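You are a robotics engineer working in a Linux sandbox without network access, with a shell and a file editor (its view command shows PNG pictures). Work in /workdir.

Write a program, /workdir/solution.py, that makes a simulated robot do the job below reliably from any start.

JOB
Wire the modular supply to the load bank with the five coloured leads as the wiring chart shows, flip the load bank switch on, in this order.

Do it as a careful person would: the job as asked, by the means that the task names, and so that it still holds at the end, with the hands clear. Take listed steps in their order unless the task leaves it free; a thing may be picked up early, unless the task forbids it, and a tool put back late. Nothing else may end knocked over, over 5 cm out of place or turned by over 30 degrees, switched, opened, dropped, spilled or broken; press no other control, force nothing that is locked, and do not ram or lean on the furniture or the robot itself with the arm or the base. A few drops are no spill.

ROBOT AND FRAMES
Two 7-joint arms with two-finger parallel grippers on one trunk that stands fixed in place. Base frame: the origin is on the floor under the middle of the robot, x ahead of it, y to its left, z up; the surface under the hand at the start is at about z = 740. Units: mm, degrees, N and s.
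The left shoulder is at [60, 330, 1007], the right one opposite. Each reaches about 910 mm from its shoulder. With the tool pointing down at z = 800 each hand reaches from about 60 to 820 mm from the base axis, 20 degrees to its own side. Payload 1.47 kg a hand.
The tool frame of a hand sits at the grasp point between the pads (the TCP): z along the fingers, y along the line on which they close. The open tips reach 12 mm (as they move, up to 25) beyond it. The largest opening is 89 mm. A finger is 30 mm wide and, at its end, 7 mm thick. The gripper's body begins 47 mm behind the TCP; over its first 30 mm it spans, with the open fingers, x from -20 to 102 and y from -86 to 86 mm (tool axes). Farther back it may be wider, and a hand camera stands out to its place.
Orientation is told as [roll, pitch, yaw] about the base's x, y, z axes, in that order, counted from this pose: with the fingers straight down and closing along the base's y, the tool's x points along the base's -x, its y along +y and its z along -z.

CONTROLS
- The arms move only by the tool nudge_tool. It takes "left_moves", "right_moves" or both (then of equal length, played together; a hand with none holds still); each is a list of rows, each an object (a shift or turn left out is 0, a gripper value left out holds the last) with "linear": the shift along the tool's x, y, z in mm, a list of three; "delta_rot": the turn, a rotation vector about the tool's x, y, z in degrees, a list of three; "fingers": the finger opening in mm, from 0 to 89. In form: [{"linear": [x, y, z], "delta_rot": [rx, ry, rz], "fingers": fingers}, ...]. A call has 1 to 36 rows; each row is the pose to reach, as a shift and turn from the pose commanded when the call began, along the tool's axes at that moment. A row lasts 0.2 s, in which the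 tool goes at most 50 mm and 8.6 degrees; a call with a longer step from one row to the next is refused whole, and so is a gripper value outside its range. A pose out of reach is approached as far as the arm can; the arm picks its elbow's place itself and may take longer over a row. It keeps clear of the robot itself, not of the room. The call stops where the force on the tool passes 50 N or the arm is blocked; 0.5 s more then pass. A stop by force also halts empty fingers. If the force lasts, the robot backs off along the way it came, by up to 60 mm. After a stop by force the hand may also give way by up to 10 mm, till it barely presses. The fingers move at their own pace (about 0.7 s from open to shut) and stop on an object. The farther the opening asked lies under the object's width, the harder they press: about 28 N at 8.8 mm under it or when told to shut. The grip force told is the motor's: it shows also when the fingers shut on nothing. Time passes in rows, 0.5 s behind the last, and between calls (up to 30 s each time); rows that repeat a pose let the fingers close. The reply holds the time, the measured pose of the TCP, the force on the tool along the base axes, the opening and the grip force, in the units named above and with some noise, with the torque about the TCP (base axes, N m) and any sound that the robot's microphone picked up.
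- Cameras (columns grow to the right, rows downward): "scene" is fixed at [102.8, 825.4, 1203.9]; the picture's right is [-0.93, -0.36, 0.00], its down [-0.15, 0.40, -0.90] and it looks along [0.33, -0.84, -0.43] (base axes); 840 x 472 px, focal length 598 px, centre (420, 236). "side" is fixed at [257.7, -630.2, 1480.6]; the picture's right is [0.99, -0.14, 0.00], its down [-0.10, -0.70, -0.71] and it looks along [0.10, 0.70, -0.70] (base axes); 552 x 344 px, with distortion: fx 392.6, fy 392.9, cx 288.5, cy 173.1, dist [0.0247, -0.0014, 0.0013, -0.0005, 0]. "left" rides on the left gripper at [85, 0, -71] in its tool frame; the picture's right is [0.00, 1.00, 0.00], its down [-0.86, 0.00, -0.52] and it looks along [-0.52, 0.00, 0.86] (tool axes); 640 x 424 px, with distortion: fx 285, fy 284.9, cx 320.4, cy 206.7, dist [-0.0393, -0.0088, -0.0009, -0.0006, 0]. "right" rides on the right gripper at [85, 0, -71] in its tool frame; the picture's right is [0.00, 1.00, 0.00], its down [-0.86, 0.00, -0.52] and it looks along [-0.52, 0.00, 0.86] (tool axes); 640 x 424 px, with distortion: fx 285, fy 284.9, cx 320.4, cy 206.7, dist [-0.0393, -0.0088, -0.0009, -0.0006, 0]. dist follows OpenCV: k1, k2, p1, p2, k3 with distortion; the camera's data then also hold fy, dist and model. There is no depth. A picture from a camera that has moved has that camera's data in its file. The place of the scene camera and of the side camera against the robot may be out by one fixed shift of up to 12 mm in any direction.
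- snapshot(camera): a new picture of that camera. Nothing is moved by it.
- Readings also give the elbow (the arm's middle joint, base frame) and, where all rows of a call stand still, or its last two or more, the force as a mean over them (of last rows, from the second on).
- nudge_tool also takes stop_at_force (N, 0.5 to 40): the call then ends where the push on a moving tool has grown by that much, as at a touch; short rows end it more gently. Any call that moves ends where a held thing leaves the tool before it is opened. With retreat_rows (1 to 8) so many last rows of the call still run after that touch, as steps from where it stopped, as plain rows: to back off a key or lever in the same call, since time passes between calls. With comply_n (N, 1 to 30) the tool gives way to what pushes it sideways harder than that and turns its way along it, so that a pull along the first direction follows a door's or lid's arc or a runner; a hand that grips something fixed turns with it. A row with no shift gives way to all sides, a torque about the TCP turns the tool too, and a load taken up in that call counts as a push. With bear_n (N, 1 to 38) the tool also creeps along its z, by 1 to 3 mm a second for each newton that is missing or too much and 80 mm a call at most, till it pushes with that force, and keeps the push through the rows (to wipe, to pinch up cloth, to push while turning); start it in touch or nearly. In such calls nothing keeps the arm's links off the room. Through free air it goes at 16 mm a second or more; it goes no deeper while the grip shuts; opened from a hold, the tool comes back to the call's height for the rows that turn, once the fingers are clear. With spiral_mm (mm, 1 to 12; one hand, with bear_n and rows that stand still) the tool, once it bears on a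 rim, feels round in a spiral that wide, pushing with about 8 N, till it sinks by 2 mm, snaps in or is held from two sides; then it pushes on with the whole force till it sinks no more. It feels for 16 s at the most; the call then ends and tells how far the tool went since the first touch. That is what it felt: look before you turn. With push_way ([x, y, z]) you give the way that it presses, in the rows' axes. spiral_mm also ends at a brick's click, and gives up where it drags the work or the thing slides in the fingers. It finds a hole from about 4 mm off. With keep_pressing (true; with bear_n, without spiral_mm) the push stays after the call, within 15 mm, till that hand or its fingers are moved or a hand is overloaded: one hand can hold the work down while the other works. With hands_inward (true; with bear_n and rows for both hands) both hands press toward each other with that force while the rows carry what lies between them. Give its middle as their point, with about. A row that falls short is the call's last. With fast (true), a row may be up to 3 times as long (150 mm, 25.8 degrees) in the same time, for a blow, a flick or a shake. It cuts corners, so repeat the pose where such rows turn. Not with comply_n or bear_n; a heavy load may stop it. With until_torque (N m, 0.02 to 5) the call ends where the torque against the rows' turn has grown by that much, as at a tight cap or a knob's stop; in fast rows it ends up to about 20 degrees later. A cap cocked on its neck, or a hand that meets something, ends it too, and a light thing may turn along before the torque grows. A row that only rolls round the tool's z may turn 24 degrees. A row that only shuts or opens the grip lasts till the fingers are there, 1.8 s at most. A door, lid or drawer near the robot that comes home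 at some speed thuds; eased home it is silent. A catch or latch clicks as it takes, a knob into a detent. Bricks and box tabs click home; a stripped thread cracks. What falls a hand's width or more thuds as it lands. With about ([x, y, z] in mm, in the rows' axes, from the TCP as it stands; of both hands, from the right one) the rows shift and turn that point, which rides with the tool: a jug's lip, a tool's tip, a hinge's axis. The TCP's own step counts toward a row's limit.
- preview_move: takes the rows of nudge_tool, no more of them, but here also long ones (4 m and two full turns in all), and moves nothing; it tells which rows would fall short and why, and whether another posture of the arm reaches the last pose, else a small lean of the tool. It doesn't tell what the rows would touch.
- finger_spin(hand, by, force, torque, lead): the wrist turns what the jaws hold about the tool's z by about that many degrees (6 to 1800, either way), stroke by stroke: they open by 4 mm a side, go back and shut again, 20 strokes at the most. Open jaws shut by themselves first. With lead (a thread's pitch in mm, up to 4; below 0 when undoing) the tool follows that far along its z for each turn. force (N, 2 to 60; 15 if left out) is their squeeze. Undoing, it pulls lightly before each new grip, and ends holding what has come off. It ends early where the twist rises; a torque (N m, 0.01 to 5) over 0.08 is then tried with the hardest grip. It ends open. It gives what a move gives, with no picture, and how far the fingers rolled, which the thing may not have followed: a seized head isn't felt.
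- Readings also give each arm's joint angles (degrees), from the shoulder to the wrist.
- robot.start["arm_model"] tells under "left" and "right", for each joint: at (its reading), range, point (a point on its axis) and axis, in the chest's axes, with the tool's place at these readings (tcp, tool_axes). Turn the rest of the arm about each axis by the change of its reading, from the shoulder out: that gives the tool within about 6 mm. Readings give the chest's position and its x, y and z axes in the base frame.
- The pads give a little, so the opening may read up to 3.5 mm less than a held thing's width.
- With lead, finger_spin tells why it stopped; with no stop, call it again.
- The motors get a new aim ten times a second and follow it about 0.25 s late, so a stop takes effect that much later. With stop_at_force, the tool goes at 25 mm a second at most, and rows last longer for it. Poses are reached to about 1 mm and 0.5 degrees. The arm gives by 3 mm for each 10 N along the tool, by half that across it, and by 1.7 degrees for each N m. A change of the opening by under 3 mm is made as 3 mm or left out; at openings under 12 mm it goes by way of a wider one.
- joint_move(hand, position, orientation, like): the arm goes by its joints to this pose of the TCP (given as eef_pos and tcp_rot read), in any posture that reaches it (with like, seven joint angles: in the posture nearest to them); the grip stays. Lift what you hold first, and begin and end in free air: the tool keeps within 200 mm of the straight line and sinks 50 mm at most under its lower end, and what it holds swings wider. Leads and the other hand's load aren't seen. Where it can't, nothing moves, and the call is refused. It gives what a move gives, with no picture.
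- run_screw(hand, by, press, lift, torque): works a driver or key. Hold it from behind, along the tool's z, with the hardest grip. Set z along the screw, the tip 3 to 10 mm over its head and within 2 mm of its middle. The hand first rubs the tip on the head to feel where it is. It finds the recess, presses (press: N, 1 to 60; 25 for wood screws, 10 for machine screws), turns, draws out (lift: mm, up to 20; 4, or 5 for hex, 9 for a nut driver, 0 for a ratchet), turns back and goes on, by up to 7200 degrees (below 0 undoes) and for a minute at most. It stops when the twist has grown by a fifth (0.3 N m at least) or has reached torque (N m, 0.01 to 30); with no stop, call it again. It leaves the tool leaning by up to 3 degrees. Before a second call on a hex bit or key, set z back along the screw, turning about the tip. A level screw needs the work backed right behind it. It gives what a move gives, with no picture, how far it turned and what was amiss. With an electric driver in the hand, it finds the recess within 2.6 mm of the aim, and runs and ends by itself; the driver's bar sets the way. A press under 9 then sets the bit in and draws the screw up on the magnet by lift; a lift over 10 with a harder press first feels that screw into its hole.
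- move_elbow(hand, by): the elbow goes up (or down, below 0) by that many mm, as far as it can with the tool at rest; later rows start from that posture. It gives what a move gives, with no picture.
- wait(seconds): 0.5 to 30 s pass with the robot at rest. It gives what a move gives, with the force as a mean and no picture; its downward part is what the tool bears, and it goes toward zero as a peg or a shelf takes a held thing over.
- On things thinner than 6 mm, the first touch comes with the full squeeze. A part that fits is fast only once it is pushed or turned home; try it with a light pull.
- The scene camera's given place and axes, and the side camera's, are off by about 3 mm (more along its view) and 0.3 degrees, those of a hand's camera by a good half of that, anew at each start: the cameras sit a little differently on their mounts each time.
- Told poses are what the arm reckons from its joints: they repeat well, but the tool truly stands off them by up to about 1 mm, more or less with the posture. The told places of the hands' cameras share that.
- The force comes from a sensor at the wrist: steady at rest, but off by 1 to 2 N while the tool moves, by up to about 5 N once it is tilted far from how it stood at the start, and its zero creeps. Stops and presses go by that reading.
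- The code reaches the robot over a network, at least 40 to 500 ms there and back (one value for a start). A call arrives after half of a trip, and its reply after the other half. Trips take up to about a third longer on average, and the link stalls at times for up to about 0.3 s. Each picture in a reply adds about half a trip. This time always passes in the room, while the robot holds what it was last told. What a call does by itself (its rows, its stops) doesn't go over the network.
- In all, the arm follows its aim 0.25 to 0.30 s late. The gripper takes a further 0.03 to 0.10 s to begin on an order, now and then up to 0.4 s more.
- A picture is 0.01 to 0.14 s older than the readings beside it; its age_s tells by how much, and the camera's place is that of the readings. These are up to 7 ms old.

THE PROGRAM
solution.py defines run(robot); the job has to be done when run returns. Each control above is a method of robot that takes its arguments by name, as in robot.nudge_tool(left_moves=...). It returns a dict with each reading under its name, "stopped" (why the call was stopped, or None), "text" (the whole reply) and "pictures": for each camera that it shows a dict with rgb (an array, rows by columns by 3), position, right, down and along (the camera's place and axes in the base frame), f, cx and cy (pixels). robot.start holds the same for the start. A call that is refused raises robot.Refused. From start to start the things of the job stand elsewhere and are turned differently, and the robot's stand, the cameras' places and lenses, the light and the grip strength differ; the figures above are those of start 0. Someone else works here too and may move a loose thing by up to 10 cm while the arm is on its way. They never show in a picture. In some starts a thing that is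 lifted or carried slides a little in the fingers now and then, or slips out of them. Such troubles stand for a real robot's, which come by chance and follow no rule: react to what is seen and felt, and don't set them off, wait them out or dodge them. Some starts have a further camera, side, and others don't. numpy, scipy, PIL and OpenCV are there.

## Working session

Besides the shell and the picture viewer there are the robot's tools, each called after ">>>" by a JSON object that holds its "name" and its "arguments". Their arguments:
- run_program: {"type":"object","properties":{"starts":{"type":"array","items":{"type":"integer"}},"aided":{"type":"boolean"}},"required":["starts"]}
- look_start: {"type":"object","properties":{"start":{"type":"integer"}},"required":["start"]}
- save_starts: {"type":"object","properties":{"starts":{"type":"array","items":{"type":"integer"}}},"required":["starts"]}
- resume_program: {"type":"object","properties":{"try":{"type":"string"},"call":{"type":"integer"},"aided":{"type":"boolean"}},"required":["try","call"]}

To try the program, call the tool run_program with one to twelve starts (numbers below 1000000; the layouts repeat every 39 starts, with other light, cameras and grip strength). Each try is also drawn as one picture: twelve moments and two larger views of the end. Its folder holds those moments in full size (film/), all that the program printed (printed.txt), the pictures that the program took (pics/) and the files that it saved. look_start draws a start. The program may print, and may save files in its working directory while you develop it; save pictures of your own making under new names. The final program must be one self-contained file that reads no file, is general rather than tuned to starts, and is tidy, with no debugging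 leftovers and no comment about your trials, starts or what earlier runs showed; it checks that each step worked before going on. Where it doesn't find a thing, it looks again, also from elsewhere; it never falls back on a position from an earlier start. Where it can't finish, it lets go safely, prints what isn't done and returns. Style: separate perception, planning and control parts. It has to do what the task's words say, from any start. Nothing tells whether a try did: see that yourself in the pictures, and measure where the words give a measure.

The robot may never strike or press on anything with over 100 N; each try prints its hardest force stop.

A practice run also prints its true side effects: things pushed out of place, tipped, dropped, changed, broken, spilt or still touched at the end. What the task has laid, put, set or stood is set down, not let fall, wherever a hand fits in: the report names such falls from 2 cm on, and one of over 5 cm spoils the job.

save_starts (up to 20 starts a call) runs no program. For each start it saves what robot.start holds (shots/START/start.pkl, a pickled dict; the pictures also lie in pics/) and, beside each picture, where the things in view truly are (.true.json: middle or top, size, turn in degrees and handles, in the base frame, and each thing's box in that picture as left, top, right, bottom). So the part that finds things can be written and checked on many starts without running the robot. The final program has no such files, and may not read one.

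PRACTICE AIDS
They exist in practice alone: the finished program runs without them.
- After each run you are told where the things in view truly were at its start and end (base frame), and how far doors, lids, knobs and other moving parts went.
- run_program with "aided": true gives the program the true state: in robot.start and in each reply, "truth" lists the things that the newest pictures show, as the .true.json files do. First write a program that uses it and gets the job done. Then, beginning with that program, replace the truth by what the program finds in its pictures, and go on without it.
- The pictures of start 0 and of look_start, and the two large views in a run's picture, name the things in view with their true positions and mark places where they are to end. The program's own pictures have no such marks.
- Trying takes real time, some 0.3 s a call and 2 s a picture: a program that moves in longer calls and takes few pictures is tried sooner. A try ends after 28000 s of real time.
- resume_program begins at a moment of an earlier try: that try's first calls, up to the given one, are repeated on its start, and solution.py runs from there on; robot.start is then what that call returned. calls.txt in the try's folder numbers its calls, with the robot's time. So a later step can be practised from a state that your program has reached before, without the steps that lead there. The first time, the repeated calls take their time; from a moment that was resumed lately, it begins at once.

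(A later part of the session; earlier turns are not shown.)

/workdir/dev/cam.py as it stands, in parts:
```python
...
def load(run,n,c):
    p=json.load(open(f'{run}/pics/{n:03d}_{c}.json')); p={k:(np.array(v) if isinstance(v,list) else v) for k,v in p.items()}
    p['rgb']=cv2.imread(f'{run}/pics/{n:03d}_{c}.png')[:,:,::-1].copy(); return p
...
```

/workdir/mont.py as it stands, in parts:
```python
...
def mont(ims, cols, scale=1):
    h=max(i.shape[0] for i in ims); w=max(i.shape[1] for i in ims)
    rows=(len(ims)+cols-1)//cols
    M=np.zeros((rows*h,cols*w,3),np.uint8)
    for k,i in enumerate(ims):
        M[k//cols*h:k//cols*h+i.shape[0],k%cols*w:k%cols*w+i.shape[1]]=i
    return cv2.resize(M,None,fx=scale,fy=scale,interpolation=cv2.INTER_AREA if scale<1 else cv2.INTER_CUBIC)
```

View /workdir/v/a.png

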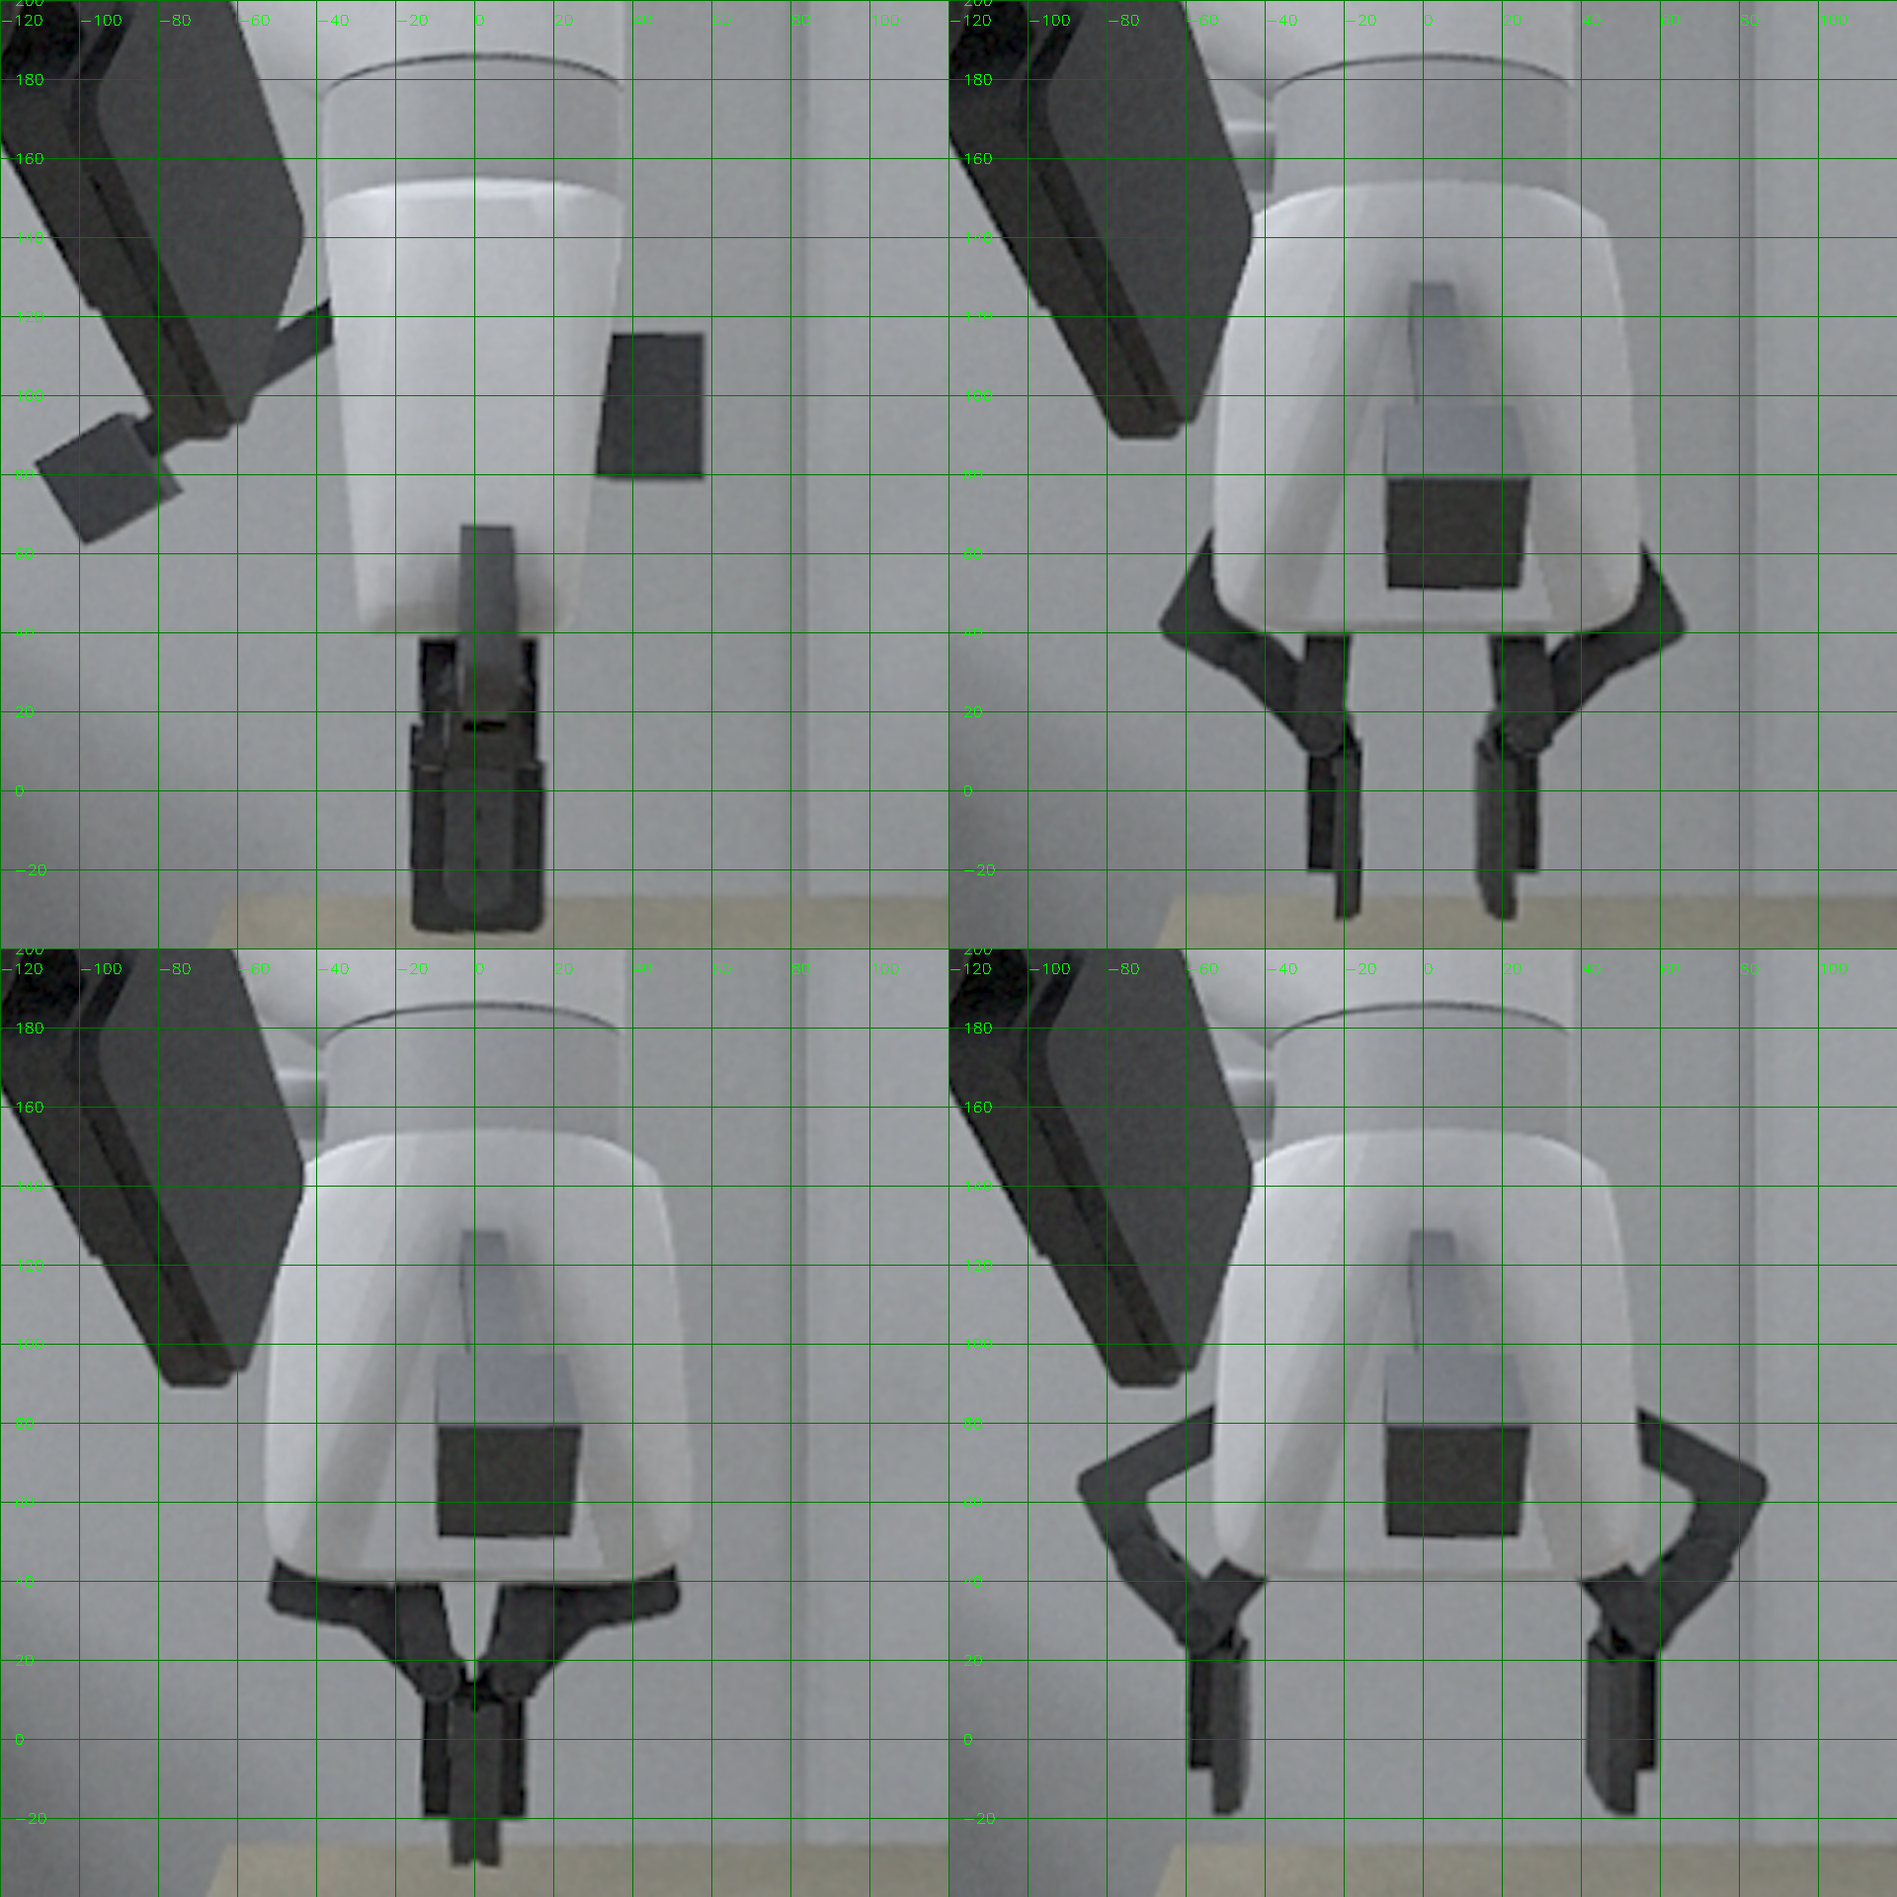

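```bash
cd /workdir; df -h . | tail -1; cat > dev/proto.py <<'E'
import numpy as np, cv2, pickle, os, time
from scipy.spatial.transform import Rotation as Rot
R0=np.diag([-1.,1.,-1.])
def rpy(r,p,y): return Rot.from_euler('xyz',[r,p,y],degrees=True).as_matrix()@R0
def to_rpy(R): return Rot.from_matrix(R@R0).as_euler('xyz',degrees=True)
class Bot:
    def __init__(s,robot):
        s.r=robot; s.last=robot.start; s.n=0; s.log=[]
        s.cmd={h:s.pose(h) for h in ('left','right')}
    def pose(s,h): return np.array(s.last[h+'_eef_pos'],float), rpy(*s.last[h+'_tcp_rot'])
    def path(s,h,wps,fingers=None,step=45,ang=8,hold=0,**kw):
        poses=[]; p0,Ra=s.cmd[h]
        for p,R in wps:
            p=np.array(p,float); R=Ra if R is None else R
            rv=Rot.from_matrix(Ra.T@R).as_rotvec(degrees=True)
            n=int(max(1,np.ceil(np.linalg.norm(p-p0)/step),np.ceil(np.linalg.norm(rv)/ang)))
            poses+=[(p0+(p-p0)*k/n,Ra@Rot.from_rotvec(rv*k/n,degrees=True).as_matrix()) for k in range(1,n+1)]
            p0,Ra=p,R
        poses+=[poses[-1]]*hold
        while poses:
            part,poses=poses[:36],poses[36:]; p0,Ra=s.cmd[h]
            rows=[dict(linear=list(Ra.T@(p-p0)),delta_rot=list(Rot.from_matrix(Ra.T@R).as_rotvec(degrees=True))) for p,R in part]
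            if fingers is not None:
                for r in rows: r['fingers']=fingers
            s.last=s.r.nudge_tool(**{h+'_moves':rows},**kw)
            s.cmd[h]=part[-1]
            p,R=s.pose(h)
            extra=[l for l in s.last['text'].split('\n') if not l.startswith(('left','right','chest','clock','truth'))]
            print(' go',h,np.round(part[-1][0],1),np.round(to_rpy(part[-1][1]),1),'->',s.last[h+'_eef_pos'],s.last[h+'_tcp_rot'],'F',s.last[h+'_contact_force'],'w',s.last[h+'_width'],'J7',s.last[h+'_joint angles'][6],'t',s.last['clock'],extra)
            if s.last['stopped'] or 'bear_n' in kw or np.linalg.norm(p-part[-1][0])>3: s.cmd[h]=(p,R); break
        return s.last
    def go(s,h,p,R=None,**kw): return s.path(h,[(p,R)],**kw)
    def snap(s,c,tag):
        r=s.r.snapshot(camera=c); p=dict(r['pictures'][c])
        p['png']=cv2.imencode('.png',p.pop('rgb'))[1]
        p.update(cam=c,tag=tag,truth=r.get('truth'),pose={h:s.pose(h) for h in('left','right')},width={h:s.last[h+'_width'] for h in('left','right')})
        with open('data.pkl','ab') as f: pickle.dump(p,f)
        return r.get('truth',[])
CH={'red':(0,2),'yellow':(1,0),'blue':(2,4),'white':(3,1),'orange':(4,3)}
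def find(T,col,h):
    P=[t for t in T if t['name']==col+' lead plug']
    return P
def run(robot):
    b=Bot(robot)
    sw=np.array([t for t in robot.start['truth'] if 'switch' in t['name']][0]['centre'])
    face=sw[0]-40
    sock={'left':[np.array([face,sw[1]+298-30*k,780.]) for k in range(5)],'right':[np.array([face,sw[1]+48-30*k,780.]) for k in range(5)]}
    sg={'left':1,'right':-1}
    home={'left':([face-110,sw[1]+113+200,1030],rpy(0,12,0)),'right':([face-110,sw[1]+113-200,1030],rpy(0,12,0))}
    b.path('right',[home['right']],fingers=89); 
    b.go('left',[face-130,sw[1]+130,1100],rpy(0,-35,0),fingers=89); b.snap('left','chart')
    b.path('left',[home['left']],fingers=89)
    for h in sg:
        b.go(h,sock[h][2]+[-75,0,150],rpy(0,0,0)); b.snap(h,'face_hi')
        b.go(h,sock[h][2]+[-55,0,75],rpy(0,-10,0),hold=1); b.snap(h,'face')
        b.path(h,[home[h]])
    todo=ORDER(face,robot.start['truth'])
    for col,h in todo:
        T=b.snap('left','over')+b.snap('right','over')
        P=[t for t in find(T,col,h) if t['centre'][2]<775]
        if not P: print('NOT SEEN',col,h); continue
        t=max(P,key=lambda t:sg[h]*t['centre'][1]); print(col,h,t)
        c=np.array(t['centre']); hd=t['yaw']+90; hd=(hd-sg[h]*90+180)%360-180+sg[h]*90
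        u=np.array([np.cos(np.radians(hd)),np.sin(np.radians(hd)),0])
        b.path(h,[(c+u*50+[0,0,120],rpy(0,0,hd))],fingers=26); b.snap(h,'top')
        b.path(h,[(c-u*6+[0,0,85],rpy(0,0,hd))],hold=1); T=b.snap(h,'pre')
        t=min(find(T,col,h),key=lambda t:np.linalg.norm(t['centre']-c))
        c=np.array(t['centre']); hd=t['yaw']+90; hd=(hd-sg[h]*90+180)%360-180+sg[h]*90
        u=np.array([np.cos(np.radians(hd)),np.sin(np.radians(hd)),0])
        d=face-c[0]; lean=0
        if sw[1]-97-30<c[1]<sw[1]+323+30:
            while lean<30 and 64*abs(u[1])*np.cos(np.radians(lean))-64*np.sin(np.radians(lean))>d-4: lean+=3
        R=rpy(-sg[h]*lean,0,hd); zt=R[:,2]
        g=c-u*6-zt*(20+lean*0.1)
        print('lean',lean,'d',d)
        b.path(h,[(g-zt*60,R),(g-zt*12,R)])
        b.go(h,g,step=4,stop_at_force=5,hold=1)
        b.go(h,b.cmd[h][0],fingers=0,hold=2); b.snap(h,'grip')
        w=b.last[h+'_width']
        if not 15.5<w<18.5:
            print('BAD GRIP',w); b.go(h,b.cmd[h][0],fingers=26,hold=1); b.path(h,[(g-zt*80,R),home[h]]); continue
        S=sock[h][CH[col][0 if h=='left' else 1]]
        up=g-zt*30; up[2]=825; mid=up.copy(); mid[0]=min(up[0],face-85)
        b.path(h,[(g-zt*30,R),(mid,rpy(0,0,hd)),(S+[-60,0,45],rpy(0,0,0)),(S+[-37,0,20],rpy(0,0,0))],hold=2)
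        T=b.snap(h,'held'); p=b.pose(h)[0]
        t=min(find(T,col,h),key=lambda t:np.linalg.norm(t['centre']-p)); print('held',t['centre']-p,t['yaw'],t['tilt'],t['foot_top_z'])
        nose=np.array(t['centre'])+[21,0,0]; e=S-nose
        if np.linalg.norm(e)>25: print('LOST'); b.path(h,[(p+[-20,0,60],None),home[h]],fingers=26); continue
        b.go(h,b.cmd[h][0]+[e[0]-2,e[1],e[2]],hold=1)
        r=b.go(h,b.cmd[h][0],hold=2,bear_n=25,spiral_mm=4,push_way=[-1,0,0])
        if 'snap' not in r['text']:
            r=b.go(h,b.cmd[h][0],hold=10,bear_n=37,push_way=[-1,0,0])
        b.snap(h,'in')
        b.go(h,b.cmd[h][0],fingers=22,hold=1)
        b.go(h,b.cmd[h][0]+[-6,0,50]); T=b.snap(h,'out')
        t=min(find(T,col,h),key=lambda t:np.linalg.norm(t['centre']-S)); print('SEAT',col,h,t['centre']-S+[12,0,0])
        b.path(h,[home[h]],fingers=89)
    b.snap('left','over');b.snap('right','over')
    h='right'
    b.path(h,[(sw+[0,22,80],rpy(0,0,0)),(sw+[0,22,21],rpy(0,0,0))],fingers=0); b.snap(h,'switch')
    for k in range(8):
        r=b.go(h,b.cmd[h][0]+[0,-6,0],hold=2)
        if abs(r['right_contact_force'][1])>25: break
    b.path(h,[(b.pose(h)[0]+[0,8,0],None),(b.pose(h)[0]+[-20,8,60],None),home[h]],fingers=89); b.snap(h,'over')
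E
cat dev/proto.py > solution.py; cat >> solution.py <<'E'
def ORDER(face,T):
    xs={c:np.max([t['centre'][0] for t in find(T,c,0)]) for c in CH}
    cs=sorted(CH,key=lambda c:-xs[c])
    return [(c,h) for c in cs for h in ('right','left')]
E
```

```text
/dev/vda        252G  1.7G   80G   3% /
```

>>> {"name": "run_program", "arguments": {"starts": [0,9], "aided": true}}

```text
start 0: the program ran to its end; ended at 273 s after 202 calls; force stops 0; side effects: none; picture: runs/007_start0/film.png
truly, at the start (base frame, mm): red supply lead middle [374.0, -37.0, 743.0]; red lead plug middle [410.0, 192.0, 747.0], turned 3.0 degrees; red lead plug middle [331.0, -266.0, 747.0], turned 177.0 degrees; yellow supply lead middle [470.0, 108.0, 743.0]; yellow lead plug middle [478.0, 341.0, 747.0], turned -2.0 degrees; yellow lead plug middle [459.0, -125.0, 747.0], turned 178.0 degrees; blue supply lead middle [365.0, -1.0, 745.0]; blue lead plug middle [348.0, 232.0, 747.0], turned -3.0 degrees; blue lead plug middle [406.0, -230.0, 747.0], turned -166.0 degrees; white supply lead middle [319.0, 80.0, 743.0]; white lead plug middle [327.0, 313.0, 747.0], turned -2.0 degrees; white lead plug middle [311.0, -154.0, 747.0], turned 178.0 degrees; orange supply lead middle [258.0, 123.0, 743.0]; orange lead plug middle [288.0, 354.0, 747.0], turned -7.0 degrees; orange lead plug middle [230.0, -109.0, 747.0], turned 173.0 degrees; load bank switch middle [528.0, -73.0, 833.0], slid to 0.0 (shut 0.0, open 24.0)
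truly, at the end (base frame, mm): red supply lead middle [382.0, 73.0, 760.0]; red lead plug middle [476.0, 225.0, 780.0], turned -88.0 degrees; red lead plug middle [476.0, -84.0, 780.0], turned -93.0 degrees; yellow supply lead middle [462.0, 111.0, 743.0]; yellow lead plug middle [452.0, 344.0, 747.0], turned 1.0 degrees; yellow lead plug middle [466.0, -122.0, 747.0], turned 179.0 degrees; blue supply lead middle [385.0, 8.0, 760.0]; blue lead plug middle [476.0, 165.0, 781.0], turned -89.0 degrees; blue lead plug middle [476.0, -144.0, 780.0], turned -91.0 degrees; white supply lead middle [340.0, 66.0, 752.0]; white lead plug middle [366.0, 270.0, 747.0], turned -31.0 degrees; white lead plug middle [475.0, -54.0, 780.0], turned -91.0 degrees; orange supply lead middle [361.0, -9.0, 761.0]; orange lead plug middle [472.0, 105.0, 779.0], turned -89.0 degrees; orange lead plug middle [474.0, -115.0, 781.0], turned -90.0 degrees; load bank switch middle [528.0, -97.0, 833.0], slid to 24.0 (shut 0.0, open 24.0)
truly, parts that move: load bank switch slides from 0 (shut) to 24 (open) mm: 0 at the start, 0 to 24 on the way, 24 at the end
 [452.4, 104.9, 800.3] [0.0, -0.2, 0.3] F [0.2, 0.1, 0.3] w 17.2 J7 -158.3 t 238.3 []
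held [  6.6   0.1 -20.3] -89.0 90 [773.0, 787.0]
 go left [457. 105. 800.] [0. 0. 0.] -> [458.0, 104.8, 800.2] [0.0, -0.1, 0.3] F [0.1, 0.5, 0.4] w 17.2 J7 -159.0 t 239.6 []
 go left [457. 105. 800.] [0. 0. 0.] -> [468.6, 104.1, 802.8] [0.6, 8.2, 1.2] F [-1.2, 1.2, 1.0] w 16.7 J7 -162.7 t 249.0 ['the left tool went since the first touch: [5.9, -0.8, 3.0]', 'stopped in row 3 (left hand): it sank and bears again, or is held from two sides; the commanded pose is now the measured one']
 go left [468.6 104.1 802.8] [0.6 8.2 1.2] -> [470.1, 103.9, 801.7] [1.1, 9.1, 0.7] F [-37.4, 8.5, 21.0] w 17.2 J7 -163.1 t 251.9 []
 go left [470.1 103.9 801.7] [1.1 9.1 0.7] -> [470.1, 104.0, 801.7] [1.0, 8.9, 0.7] F [0.0, 0.5, 0.9] w 22.0 J7 -162.9 t 254.1 []
 go left [464.1 103.9 851.7] [1.1 9.1 0.7] -> [475.8, 104.2, 847.3] [1.0, 8.9, 0.8] F [-3.1, -0.1, -2.1] w 22.0 J7 -160.6 t 255.2 []
SEAT orange left [-4.  0. -1.]
 go left [ 378.  240. 1030.] [-0. 12. -0.] -> [377.8, 240.3, 1030.3] [-0.5, 11.1, 0.4] F [0.4, 0.4, 0.3] w 88.9 J7 -156.6 t 257.4 []
 go right [528. -51. 854.] [0. 0. 0.] -> [531.7, -51.5, 857.7] [-0.5, -0.9, 0.0] F [-0.2, -0.1, -0.2] w 0.0 J7 -146.0 t 260.0 []
 go right [531.7 -57.5 857.7] [-0.5 -0.9 -0. ] -> [531.5, -57.7, 858.0] [-0.5, -1.0, 0.0] F [0.1, 0.2, 0.1] w 0.0 J7 -146.6 t 261.6 []
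 go right [531.7 -63.5 857.7] [-0.5 -0.9 -0. ] -> [531.0, -59.3, 858.7] [-0.1, -1.1, 0.2] F [1.6, 6.6, -0.6] w 0.0 J7 -147.2 t 262.9 []
 go right [531.  -65.3 858.7] [-0.1 -1.1  0.2] -> [531.9, -69.4, 858.2] [-0.4, -1.0, 0.0] F [-0.7, 2.0, 1.5] w 0.0 J7 -147.9 t 264.2 []
 go right [531.9 -75.4 858.2] [-0.4 -1.   0. ] -> [531.7, -75.9, 858.2] [-0.4, -0.9, 0.0] F [0.0, 1.1, 0.3] w 0.0 J7 -148.5 t 265.5 []
 go right [531.9 -81.4 858.2] [-0.4 -1.   0. ] -> [531.7, -81.8, 858.1] [-0.5, -1.0, 0.0] F [0.1, -0.1, 0.1] w 0.0 J7 -149.1 t 266.8 ['heard: click']
 go right [531.9 -87.4 858.2] [-0.4 -1.   0. ] -> [531.2, -82.9, 858.6] [-0.1, -1.1, 0.3] F [1.5, 6.6, -1.6] w 0.0 J7 -149.8 t 268.1 []
 go right [531.2 -88.9 858.6] [-0.1 -1.1  0.3] -> [530.9, -83.3, 859.0] [0.4, -1.4, 0.6] F [3.1, 14.6, -2.7] w 0.0 J7 -150.5 t 269.4 []
 go right [530.9 -89.3 859. ] [ 0.4 -1.4  0.6] -> [530.9, -84.1, 859.2] [0.9, -1.4, 0.9] F [4.9, 22.3, -4.8] w 0.0 J7 -151.4 t 270.7 []
 go right [ 378. -160. 1030.] [ 0. 12.  0.] -> [378.6, -170.0, 1031.2] [-1.4, 12.2, -1.2] F [-0.4, -0.8, 0.1] w 88.9 J7 -156.8 t 273.0 []

start 9: the program ran to its end; ended at 263 s after 201 calls; force stops 0; side effects: none; picture: runs/007_start9/film.png
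truly, at the start (base frame, mm): red supply lead middle [496.0, -45.0, 744.0]; red lead plug middle [447.0, 183.0, 747.0], turned 11.0 degrees; red lead plug middle [542.0, -273.0, 747.0], turned -170.0 degrees; yellow supply lead middle [484.0, 145.0, 744.0]; yellow lead plug middle [536.0, 371.0, 747.0], turned -9.0 degrees; yellow lead plug middle [424.0, -80.0, 747.0], turned 169.0 degrees; blue supply lead middle [494.0, 80.0, 745.0]; blue lead plug middle [486.0, 309.0, 747.0], turned 11.0 degrees; blue lead plug middle [482.0, -148.0, 747.0], turned -174.0 degrees; white supply lead middle [403.0, -35.0, 745.0]; white lead plug middle [345.0, 190.0, 747.0], turned 18.0 degrees; white lead plug middle [446.0, -264.0, 747.0], turned -169.0 degrees; orange supply lead middle [389.0, 90.0, 743.0]; orange lead plug middle [418.0, 321.0, 747.0], turned -6.0 degrees; orange lead plug middle [363.0, -142.0, 747.0], turned 178.0 degrees; load bank switch middle [578.0, -73.0, 833.0], slid to 0.0 (shut 0.0, open 24.0)
truly, at the end (base frame, mm): red supply lead middle [465.0, 13.0, 756.0]; red lead plug middle [368.0, 95.0, 751.0], turned 121.0 degrees; red lead plug middle [525.0, -86.0, 779.0], turned -86.0 degrees; yellow supply lead middle [452.0, 83.0, 751.0]; yellow lead plug middle [489.0, 170.0, 752.0], turned 164.0 degrees; yellow lead plug middle [428.0, -81.0, 750.0], turned 150.0 degrees; blue supply lead middle [484.0, 55.0, 752.0]; blue lead plug middle [526.0, 166.0, 781.0], turned -92.0 degrees; blue lead plug middle [464.0, -155.0, 748.0], turned 89.0 degrees; white supply lead middle [412.0, 32.0, 760.0]; white lead plug middle [525.0, 136.0, 780.0], turned -93.0 degrees; white lead plug middle [526.0, -55.0, 780.0], turned -89.0 degrees; orange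 supply lead middle [395.0, 19.0, 759.0]; orange lead plug middle [482.0, 128.0, 759.0], turned -105.0 degrees; orange lead plug middle [521.0, -111.0, 781.0], turned -102.0 degrees; load bank switch middle [578.0, -97.0, 833.0], slid to 24.0 (shut 0.0, open 24.0)
truly, parts that move: load bank switch slides from 0 (shut) to 24 (open) mm: 0 at the start, 0 to 24 on the way, 24 at the end
7.5] [0.2, 0.1, 78.0] F [0.1, -0.7, 0.6] w 16.8 J7 -92.6 t 235.0 []
 go left [501. 105. 800.] [0. 0. 0.] -> [500.3, 105.6, 799.7] [-0.1, 0.2, 0.2] F [-0.3, -0.8, 0.7] w 17.2 J7 -142.8 t 238.8 []
held [  6.7  -0.6 -20.7] -90.0 90 [772.0, 787.0]
 go left [509. 105. 801.] [0. 0. 0.] -> [504.6, 104.7, 799.6] [0.0, 0.8, 0.3] F [-8.1, -1.1, 1.6] w 17.2 J7 -142.9 t 239.9 []
 go left [504.6 104.7 799.6] [0.  0.8 0.3] -> [506.3, 103.1, 800.2] [0.2, 1.2, 0.5] F [-0.4, -0.4, 0.3] w 17.2 J7 -142.7 t 243.7 ['the left tool went since the first touch: [1.7, -1.7, 0.6]', 'heard: snap', 'stopped in row 3 (left hand): it sank and bears again, or is held from two sides; the commanded pose is now the measured one']
 go left [506.3 103.1 800.2] [0.2 1.2 0.5] -> [506.0, 102.8, 799.5] [0.1, 1.2, 0.4] F [-0.6, -1.3, 0.1] w 22.0 J7 -142.7 t 245.0 []
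 go left [500.3 103.1 850.2] [0.2 1.2 0.5] -> [500.3, 103.1, 850.3] [0.1, 1.1, 0.5] F [0.2, -0.5, 0.4] w 22.0 J7 -145.4 t 246.0 []
SEAT orange left [-44.  23. -21.]
 go left [ 428.  240. 1030.] [-0. 12.  0.] -> [428.2, 240.6, 1028.8] [0.0, 11.9, 0.0] F [0.5, -0.4, 0.2] w 88.8 J7 -171.6 t 248.1 []
 go right [578. -51. 854.] [0. 0. 0.] -> [580.1, -51.2, 857.8] [0.1, -0.3, 0.0] F [-0.5, 0.3, -0.2] w 0.0 J7 -150.9 t 250.3 []
 go right [580.1 -57.2 857.8] [ 0.1 -0.3  0. ] -> [579.8, -57.1, 856.6] [0.2, -0.3, 0.0] F [-0.4, 1.0, -1.0] w 0.0 J7 -151.4 t 251.7 []
 go right [580.1 -63.2 857.8] [ 0.1 -0.3  0. ] -> [579.8, -63.8, 856.8] [0.1, -0.3, 0.0] F [-0.6, 0.1, -0.9] w 0.0 J7 -152.0 t 252.9 []
 go right [580.1 -69.2 857.8] [ 0.1 -0.3  0. ] -> [580.0, -69.4, 857.0] [0.1, -0.3, 0.0] F [-0.4, 0.4, -0.8] w 0.0 J7 -152.5 t 254.1 []
 go right [580.1 -75.2 857.8] [ 0.1 -0.3  0. ] -> [579.8, -75.6, 857.0] [0.1, -0.3, 0.0] F [0.0, 0.4, -0.5] w 0.0 J7 -153.1 t 255.3 []
 go right [580.1 -81.2 857.8] [ 0.1 -0.3  0. ] -> [579.5, -81.9, 857.3] [0.1, -0.3, 0.0] F [-0.5, 0.3, -0.8] w 0.0 J7 -153.7 t 256.5 ['heard: click']
 go right [580.1 -87.2 857.8] [ 0.1 -0.3  0. ] -> [579.4, -82.5, 858.0] [0.5, -0.4, 0.2] F [0.4, 5.6, -1.0] w 0.0 J7 -154.2 t 257.8 []
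 go right [579.4 -88.5 858. ] [ 0.5 -0.4  0.2] -> [579.2, -82.9, 858.3] [1.0, -0.6, 0.5] F [1.1, 12.6, -2.4] w 0.0 J7 -154.8 t 259.0 []
 go right [579.2 -88.9 858.3] [ 1.  -0.6  0.5] -> [579.1, -84.1, 858.9] [1.5, -0.8, 0.9] F [5.1, 19.7, -3.5] w 0.0 J7 -155.6 t 260.2 []
 go right [ 428. -160. 1030.] [ 0. 12. -0.] -> [429.6, -168.5, 1031.5] [-1.7, 12.5, -1.3] F [-0.7, 0.1, -1.2] w 88.8 J7 -157.9 t 263.2 []
```

```bash
cd /workdir; cut -c1-330 runs/007_start0/printed.txt | sed 's/the commanded pose.*//' | sed -n 8,105p
```

```text
 go right [433. -85. 855.] [  0. -10.  -0.] -> [432.5, -84.5, 855.3] [0.2, -10.0, -0.2] F [-0.4, 0.3, 0.1] w 88.9 J7 -136.7 t 13.2 []
 go right [ 378. -160. 1030.] [-0. 12.  0.] -> [377.7, -160.4, 1029.6] [0.0, 11.7, 0.1] F [-0.2, -0.3, 0.2] w 88.9 J7 -149.4 t 15.2 []
yellow right {'name': 'yellow lead plug', 'centre': [459.0, -125.0, 747.0], 'size': [17.0, 14.0, 42.0], 'yaw': 178.0, 'tilt': 90, 'foot_top_z': [740.0, 754.0]}
 go right [ 457.3 -175.   867. ] [  0.   0. -92.] -> [457.1, -175.0, 867.3] [-0.2, -0.1, -92.2] F [-0.1, 0.2, -0.1] w 26.0 J7 -66.5 t 18.8 []
 go right [ 459.2 -119.   832. ] [  0.   0. -92.] -> [459.1, -118.9, 832.1] [-0.2, -0.1, -92.1] F [-0.1, 0.1, -0.1] w 26.0 J7 -63.4 t 20.4 []
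lean 30 d 29.0
 go right [ 441.7 -118.4  777.3] [ 30.   0. -92.] -> [440.9, -118.5, 776.5] [29.7, 0.2, -92.2] F [-0.3, 0.2, -0.3] w 26.0 J7 30.7 t 22.6 []
 go right [ 447.7 -118.6  766.9] [ 30.   0. -92.] -> [445.1, -118.9, 771.1] [29.8, 0.1, -92.3] F [-0.6, 0.0, 1.3] w 25.5 J7 32.9 t 24.0 ["stopped in row 4 (right hand): the force on the tool changed by as much as was asked; 
 go right [ 445.1 -118.9  771.1] [ 29.8   0.1 -92.3] -> [445.0, -117.6, 775.7] [30.1, 0.2, -92.2] F [-2.7, -0.7, 10.4] w 0.0 J7 31.9 t 25.5 []
BAD GRIP 0.0
 go right [ 445.  -117.6  775.7] [ 30.1   0.2 -92.2] -> [445.0, -117.6, 775.4] [30.2, 0.1, -92.2] F [-0.4, 0.2, 0.0] w 26.0 J7 32.2 t 27.7 []
 go right [ 378. -160. 1030.] [-0. 12.  0.] -> [379.1, -160.4, 1026.5] [-0.1, 12.2, 0.2] F [-0.4, 0.1, 0.5] w 26.0 J7 -133.2 t 31.4 []
yellow left {'name': 'yellow lead plug', 'centre': [478.0, 341.0, 747.0], 'size': [17.0, 14.0, 42.0], 'yaw': -2.0, 'tilt': 90, 'foot_top_z': [740.0, 754.0]}
 go left [479.7 391.  867. ] [-0.  0. 88.] -> [479.8, 390.5, 866.0] [0.3, 0.1, 87.9] F [0.1, 0.0, 0.0] w 26.0 J7 -88.7 t 35.2 []
 go left [477.8 335.  832. ] [ 0.  0. 88.] -> [477.5, 333.9, 831.1] [0.2, 0.1, 87.8] F [0.2, 0.8, 0.1] w 26.0 J7 -78.5 t 36.8 []
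lean 0 d 10.0
 go left [477.8 335.  779. ] [ 0.  0. 88.] -> [477.4, 334.0, 778.5] [0.3, 0.1, 87.8] F [0.0, -0.2, 0.0] w 26.0 J7 -68.9 t 38.5 []
 go left [477.8 335.  767. ] [ 0.  0. 88.] -> [478.1, 333.2, 766.8] [0.2, 0.2, 87.8] F [-0.2, 0.3, 0.6] w 26.0 J7 -66.5 t 40.0 []
 go left [477.8 335.  767. ] [ 0.  0. 88.] -> [478.0, 333.3, 766.9] [0.2, 0.1, 87.8] F [-0.2, 0.4, 0.5] w 16.7 J7 -66.5 t 41.6 []
 go left [451. 195. 800.] [0. 0. 0.] -> [408.8, 333.6, 821.3] [0.0, 0.0, 87.8] F [0.2, 0.4, -0.1] w 0.0 J7 -72.8 t 43.3 ['stopped in row 3 (left hand): the held thing left the tool; 
held [ 43.2  10.4 -74.3] 1.0 90 [740.0, 754.0]
LOST
 go left [ 378.  240. 1030.] [-0. 12.  0.] -> [378.0, 240.6, 1030.9] [0.1, 11.8, -0.3] F [0.4, 0.7, 0.0] w 26.0 J7 -137.9 t 47.1 []
red right {'name': 'red lead plug', 'centre': [331.0, -266.0, 747.0], 'size': [17.0, 14.0, 42.0], 'yaw': 177.0, 'tilt': 90, 'foot_top_z': [740.0, 754.0]}
 go right [ 328.4 -315.9  867. ] [  0.   0. -93.] -> [328.0, -315.9, 866.7] [0.0, -0.2, -93.3] F [-0.2, 0.3, 0.0] w 26.0 J7 -56.7 t 50.7 []
 go right [ 331.3 -260.   832. ] [  0.   0. -93.] -> [331.0, -261.2, 832.0] [0.0, -0.3, -93.1] F [0.2, 0.4, 0.1] w 26.0 J7 -49.9 t 52.3 []
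lean 0 d 157.0
 go right [ 331.3 -260.   779. ] [  0.   0. -93.] -> [331.2, -260.7, 779.3] [-0.1, -0.3, -93.2] F [-0.1, 0.4, 0.1] w 26.0 J7 -52.4 t 53.8 []
 go right [ 331.3 -260.   767. ] [  0.   0. -93.] -> [330.7, -260.6, 767.2] [0.0, -0.2, -93.2] F [-0.2, 0.2, -0.1] w 26.0 J7 -54.1 t 55.3 []
 go right [ 331.3 -260.   767. ] [  0.   0. -93.] -> [330.6, -260.7, 767.2] [0.0, -0.2, -93.2] F [-0.1, 0.2, 0.0] w 17.2 J7 -54.1 t 56.8 []
 go right [451. -85. 800.] [0. 0. 0.] -> [451.6, -86.2, 799.6] [0.0, 0.1, -0.3] F [-0.2, -0.2, -0.5] w 17.2 J7 -167.1 t 61.2 []
held [  5.4   0.2 -20.6] -91.0 90 [772.0, 786.0]
 go right [459. -84. 801.] [0. 0. 0.] -> [459.0, -85.6, 800.3] [-0.1, 0.1, -0.3] F [-0.1, -0.1, 0.2] w 17.2 J7 -167.7 t 62.6 []
 go right [459. -84. 801.] [0. 0. 0.] -> [471.6, -84.7, 801.4] [-0.1, 2.3, 0.1] F [-1.0, -0.5, -0.3] w 16.7 J7 -169.5 t 67.8 ['the right tool went since the first touch: [7.3, -0.2, 0.7]', 'heard: snap', 'stopped in row 3 (right hand): it sank and bears again, or is held from two sides; 
 go right [471.6 -84.7 801.4] [-0.1  2.3  0.1] -> [471.6, -84.7, 801.5] [-0.1, 2.2, 0.1] F [-0.6, 0.3, 0.0] w 22.0 J7 -169.5 t 69.4 []
 go right [465.6 -84.7 851.4] [-0.1  2.3  0.1] -> [466.1, -84.7, 850.3] [0.0, 2.2, 0.1] F [-0.2, 0.1, -0.3] w 22.0 J7 -163.2 t 70.5 []
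SEAT red right [0. 0. 1.]
 go right [ 378. -160. 1030.] [ 0. 12. -0.] -> [378.4, -160.3, 1029.7] [0.1, 11.6, -0.1] F [-0.3, 0.2, 0.3] w 88.9 J7 -140.8 t 72.5 []
red left {'name': 'red lead plug', 'centre': [426.0, 248.0, 747.0], 'size': [17.0, 14.0, 42.0], 'yaw': 4.0, 'tilt': 90, 'foot_top_z': [740.0, 754.0]}
 go left [422.5 297.9 867. ] [-0.  0. 94.] -> [422.5, 298.8, 867.3] [-0.2, 0.0, 93.9] F [0.1, 0.4, -0.2] w 26.0 J7 -63.1 t 76.1 []
 go left [426.4 242.  832. ] [ 0.  0. 94.] -> [426.8, 243.0, 832.3] [-0.1, -0.2, 93.8] F [0.1, 0.2, 0.0] w 26.0 J7 -64.0 t 77.7 []
lean 6 d 62.0
 go left [423.  241.8 779.4] [-6.  0. 94.] -> [423.1, 242.9, 779.4] [-6.0, -0.1, 93.7] F [-0.1, -0.1, 0.0] w 26.0 J7 -73.9 t 79.3 []
 go left [424.3 241.9 767.5] [-6.  0. 94.] -> [424.5, 242.7, 768.3] [-6.2, 0.0, 93.7] F [-0.2, -0.1, 0.1] w 26.0 J7 -81.2 t 80.8 []
 go left [424.3 241.9 767.5] [-6.  0. 94.] -> [424.5, 242.7, 767.3] [-6.2, 0.0, 93.7] F [0.1, -0.1, 0.2] w 16.7 J7 -81.7 t 82.3 []
 go left [451. 225. 800.] [0. 0. 0.] -> [451.2, 225.2, 800.9] [0.0, 0.0, -0.1] F [0.1, 0.0, 0.0] w 17.2 J7 -138.2 t 86.7 []
held [  4.8  -0.2 -19.9] -90.0 90 [774.0, 788.0]
 go left [460. 225. 799.] [0. 0. 0.] -> [460.2, 225.1, 799.3] [0.0, 0.0, -0.1] F [0.0, -0.2, -0.1] w 17.2 J7 -137.7 t 88.1 []
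 go left [460. 225. 799.] [0. 0. 0.] -> [471.8, 224.5, 800.4] [0.3, 1.9, 0.1] F [-1.9, 1.6, 1.2] w 17.2 J7 -137.7 t 92.0 ['the left tool went since the first touch: [7.2, -0.1, 0.7]', 'heard: snap', 'stopped in row 3 (left hand): it sank and bears again, or is held from two sides; 
 go left [471.8 224.5 800.4] [0.3 1.9 0.1] -> [471.9, 224.4, 800.4] [0.4, 1.9, 0.1] F [-0.3, 0.2, 0.2] w 22.0 J7 -137.7 t 93.6 []
 go left [465.8 224.5 850.4] [0.3 1.9 0.1] -> [466.5, 224.5, 850.0] [0.4, 1.9, 0.1] F [0.0, 0.8, 0.1] w 22.0 J7 -142.9 t 94.9 []
SEAT red left [0. 0. 1.]
 go left [ 378.  240. 1030.] [-0. 12. -0.] -> [379.2, 239.6, 1030.0] [-0.2, 11.8, 0.0] F [0.3, 0.5, 0.1] w 88.9 J7 -140.6 t 96.8 []
blue right {'name': 'blue lead plug', 'centre': [406.0, -227.0, 747.0], 'size': [17.0, 14.0, 42.0], 'yaw': -164.0, 'tilt': 90, 'foot_top_z': [740.0, 754.0]}
 go right [ 419.8 -275.1  867. ] [  0.   0. -74.] -> [421.0, -275.6, 866.7] [-0.2, -0.2, -74.3] F [0.5, 0.1, 0.4] w 26.0 J7 -84.1 t 100.1 []
 go right [ 404.3 -221.2  832. ] [  0.   0. -74.] -> [405.6, -221.7, 831.9] [-0.1, -0.3, -74.1] F [-0.1, 0.1, -0.4] w 26.0 J7 -80.1 t 101.7 []
lean 0 d 82.0
 go right [ 404.3 -221.2  779. ] [  0.   0. -74.] -> [405.6, -221.7, 778.4] [0.0, -0.2, -74.1] F [0.1, 0.1, 0.2] w 26.0 J7 -92.0 t 103.2 []
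 go right [ 404.3 -221.2  767. ] [  0.   0. -74.] -> [405.8, -221.7, 766.6] [0.1, -0.2, -74.1] F [0.2, 0.0, 0.0] w 26.0 J7 -97.0 t 104.7 []
 go right [ 404.3 -221.2  767. ] [  0.   0. -74.] -> [405.8, -221.9, 766.5] [0.1, -0.2, -74.1] F [0.0, -0.1, 0.1] w 17.2 J7 -97.0 t 106.2 []
 go right [ 451. -145.  800.] [0. 0. 0.] -> [452.5, -145.3, 799.4] [-0.1, -0.3, -0.1] F [-0.2, 0.0, -0.2] w 17.2 J7 -167.5 t 110.2 []
held [  5.5   0.3 -19.4] -91.0 90 [773.0, 787.0]
 go right [ 458. -145.  800.] [0. 0. 0.] -> [458.9, -145.3, 799.7] [-0.1, -0.2, -0.1] F [-0.2, -0.2, -0.4] w 17.2 J7 -168.5 t 111.6 []
 go right [ 458. -145.  800.] [0. 0. 0.] -> [471.3, -144.8, 800.6] [0.1, 2.2, 0.2] F [-0.3, 0.0, -0.9] w 17.2 J7 -171.5 t 115.3 ['the right tool went since the first touch: [7.3, 0.0, 0.8]', 'heard: snap', 'stopped in row 3 (right hand): it sank and bears again, or is held from two sides; 
 go right [ 471.3 -144.8  800.6] [0.1 2.2 0.2] -> [471.3, -144.7, 800.6] [0.1, 2.1, 0.2] F [-0.1, 0.1, 0.0] w 22.0 J7 -171.5 t 116.9 []
 go right [ 465.3 -144.8  850.6] [0.1 2.2 0.2] -> [465.8, -144.4, 850.3] [0.1, 2.1, 0.2] F [0.0, 0.1, -0.1] w 22.0 J7 -163.9 t 118.0 []
SEAT blue right [0. 0. 1.]
 go right [ 378. -160. 1030.] [-0. 12. -0.] -> [378.4, -160.0, 1029.3] [0.0, 11.7, -0.2] F [-0.1, -0.1, 0.2] w 88.9 J7 -144.5 t 120.0 []
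blue left {'name': 'blue lead plug', 'centre': [348.0, 230.0, 747.0], 'size': [17.0, 14.0, 42.0], 'yaw': -2.0, 'tilt': 90, 'foot_top_z': [740.0, 754.0]}
 go left [349.7 280.  867. ] [ 0.  0. 88.] -> [350.6, 279.5, 866.8] [0.2, -0.1, 88.1] F [0.2, 0.3, -0.1] w 25.5 J7 -61.4 t 123.6 []
 go left [347.8 224.  832. ] [ 0.  0. 88.] -> [348.0, 223.7, 832.3] [0.2, -0.2, 87.9] F [-0.1, 0.2, 0.0] w 25.5 J7 -56.2 t 125.2 []
lean 0 d 140.0
 go left [347.8 224.  779. ] [ 0.  0. 88.] -> [348.1, 224.1, 778.8] [0.3, -0.2, 87.9] F [0.0, 0.4, 0.5] w 25.5 J7 -61.8 t 126.8 []
 go left [347.8 224.  767. ] [ 0.  0. 88.] -> [348.8, 223.3, 769.8] [0.2, -0.1, 87.9] F [-0.6, 0.7, 1.1] w 25.5 J7 -64.3 t 128.4 ["stopped in row 4 (left hand): the force on the tool changed by as much as was asked; 
 go left [348.8 223.3 769.8] [ 0.2 -0.1 87.9] -> [348.7, 223.3, 769.9] [0.3, -0.1, 87.9] F [-0.8, 0.5, 0.8] w 17.2 J7 -64.3 t 130.1 []
 go left [451. 165. 800.] [0. 0. 0.] -> [450.9, 165.6, 799.8] [-0.2, -0.1, 0.1] F [0.3, 0.1, 0.0] w 17.2 J7 -170.9 t 134.2 []
held [  6.1   0.4 -22.8] -89.0 90 [770.0, 784.0]
 go left [459. 164. 803.] [0. 0. 0.] -> [458.8, 164.4, 802.1] [-0.2, -0.1, 0.1] F [0.2, 0.3, -0.1] w 17.2 J7 -171.8 t 135.6 []
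 go left [459. 164. 803.] [0. 0. 0.] -> [471.2, 164.5, 804.2] [0.4, 4.1, 0.0] F [-1.7, -0.2, -0.1] w 17.2 J7 -174.4 t 139.6 ['the left tool went since the first touch: [8.9, 0.2, 1.4]', 'heard: snap', 'stopped in row 3 (left hand): it sank and bears again, or is held from two sides; 
 go left [471.2 164.5 804.2] [ 0.4  4.1 -0. ] -> [471.2, 164.6, 804.2] [0.4, 4.1, 0.0] F [-0.2, 0.7, 0.6] w 22.0 J7 -174.4 t 141.1 []
 go left [465.2 164.5 854.2] [ 0.4  4.1 -0. ] -> [465.2, 164.6, 854.2] [0.3, 4.0, 0.0] F [0.4, 0.3, 0.6] w 22.0 J7 -166.4 t 142.2 []
SEAT blue left [0. 0. 1.]
 go left [ 378.  240. 1030.] [-0. 12.  0.] -> [378.3, 239.7, 1029.4] [0.0, 11.8, 0.1] F [0.1, 0.4, 0.2] w 88.9 J7 -148.6 t 144.2 []
white right {'name': 'white lead plug', 'centre': [311.0, -153.0, 747.0], 'size': [17.0, 14.0, 42.0], 'yaw': 178.0, 'tilt': 90, 'foot_top_z': [740.0, 754.0]}
 go right [ 309.3 -203.   867. ] [  0.   0. -92.] -> [310.0, -203.1, 866.3] [0.1, -0.1, -92.2] F [-0.4, 0.3, 0.2] w 25.5 J7 -50.6 t 147.9 []
 go right [ 311.2 -147.   832. ] [  0.   0. -92.] -> [311.9, -146.6, 831.4] [0.1, -0.1, -92.0] F [0.0, 0.0, -0.2] w 25.5 J7 -45.9 t 149.5 []
lean 0 d 177.0
 go right [ 311.2 -147.   779. ] [  0.   0. -92.] -> [311.4, -146.8, 778.2] [0.0, -0.1, -92.1] F [-0.3, -0.3, 0.0] w 25.5 J7 -48.5 t 151.1 []
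 go right [ 311.2 -147.   767. ] [  0.   0. -92.] -> [312.5, -146.9, 766.2] [0.1, 0.0, -92.1] F [-0.1, 0.2, 0.0] w 25.5 J7 -49.8 t 152.6 []
 go right [ 311.2 -147.   767. ] [  0.   0. -92.] -> [312.5, -146.9, 766.3] [0.1, 0.0, -92.1] F [-0.5, 0.2, 0.1] w 17.2 J7 -49.8 t 154.1 []
 go right [451. -55. 800.] [0. 0. 0.] -> [452.4, -55.3, 799.8] [-0.2, -0.2, -0.3] F [-0.3, -0.3, -0.4] w 17.2 J7 -151.1 t 158.4 []
held [  6.6   0.3 -19.8] -91.0 90 [773.0, 787.0]
 go right [457. -55. 800.] [0. 0. 0.] -> [456.3, -56.0, 798.8] [-0.3, 0.2, -0.5] F [-4.2, -1.1, 0.8] w 17.2 J7 -151.5 t 159.8 []
 go right [457. -55. 800.] [0. 0. 0.] -> [461.4, -54.5, 804.0] [-1.4, 4.1, -1.9] F [-0.8, -0.4, 0.0] w 16.7 J7 -151.7 t 165.4 ['the right tool went since the first touch: [5.4, 1.6, 5.2]', 'stopped in row 3 (right hand): it sank and bears again, or is held from two sides; 
 go right [461.4 -54.5 804. ] [-1.4  4.1 -1.9] -> [470.9, -53.9, 800.0] [-1.9, 4.8, -1.0] F [-36.3, -6.5, 11.3] w 17.2 J7 -153.3 t 168.3 ['heard: snap']
 go right [470.9 -53.9 800. ] [-1.9  4.8 -1. ] -> [470.8, -52.4, 800.5] [-1.8, 4.7, -0.9] F [-1.0, 2.4, 0.5] w 21.6 J7 -153.1 t 170.7 []
 go right [464.9 -53.9 850. ] [-1.9  4.8 -1. ] -> [474.5, -56.1, 844.9] [-2.3, 5.8, -1.3] F [-8.7, 0.3, -7.3] w 22.0 J7 -151.7 t 171.8 []
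SEAT white right [-1.  1.  0.]
```

```bash
cd /workdir; cat > dev/data.py <<'E'
import pickle, cv2, numpy as np
def read(run):
    out=[]
    with open(run+'/data.pkl','rb') as f:
        while True:
            try: p=pickle.load(f)
            except EOFError: break
            p['rgb']=cv2.imdecode(p['png'],1); out.append(p)
    return out
def show(p,g=0.75):
    im=p['rgb'][::-1,::-1,::-1] if p.get('cam') in('left','right') else p['rgb'][:,:,::-1]
    return np.ascontiguousarray((255*(im/255.)**g).astype(np.uint8))
E
cat > sheet.py <<'E'
import sys; sys.path.insert(0,'dev')
from data import *; from mont import *
run,tags,cols,scale=sys.argv[1],sys.argv[2].split(','),int(sys.argv[3]),float(sys.argv[4])
D=read('runs/'+run); ims=[]
lo,hi=(int(sys.argv[5]),int(sys.argv[6])) if len(sys.argv)>5 else (0,1e9)
for i,p in enumerate(D):
    if (p['tag'] in tags or p['tag']+':'+p['cam'] in tags or tags==['all']) and lo<=i<=hi:
        im=show(p); cv2.putText(im,f"{i} {p['tag']} {p['cam']}",(5,415),0,.8,(0,255,0),2); ims.append(im)
cv2.imwrite('v/a.png',mont(ims,cols,scale))
E
python3 sheet.py 007_start0 over:left,chart 4 .75; cp v/a.png v/b.png;  python3 sheet.py 007_start9 over:left,chart 4 .75
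```

```text
(no output)
```

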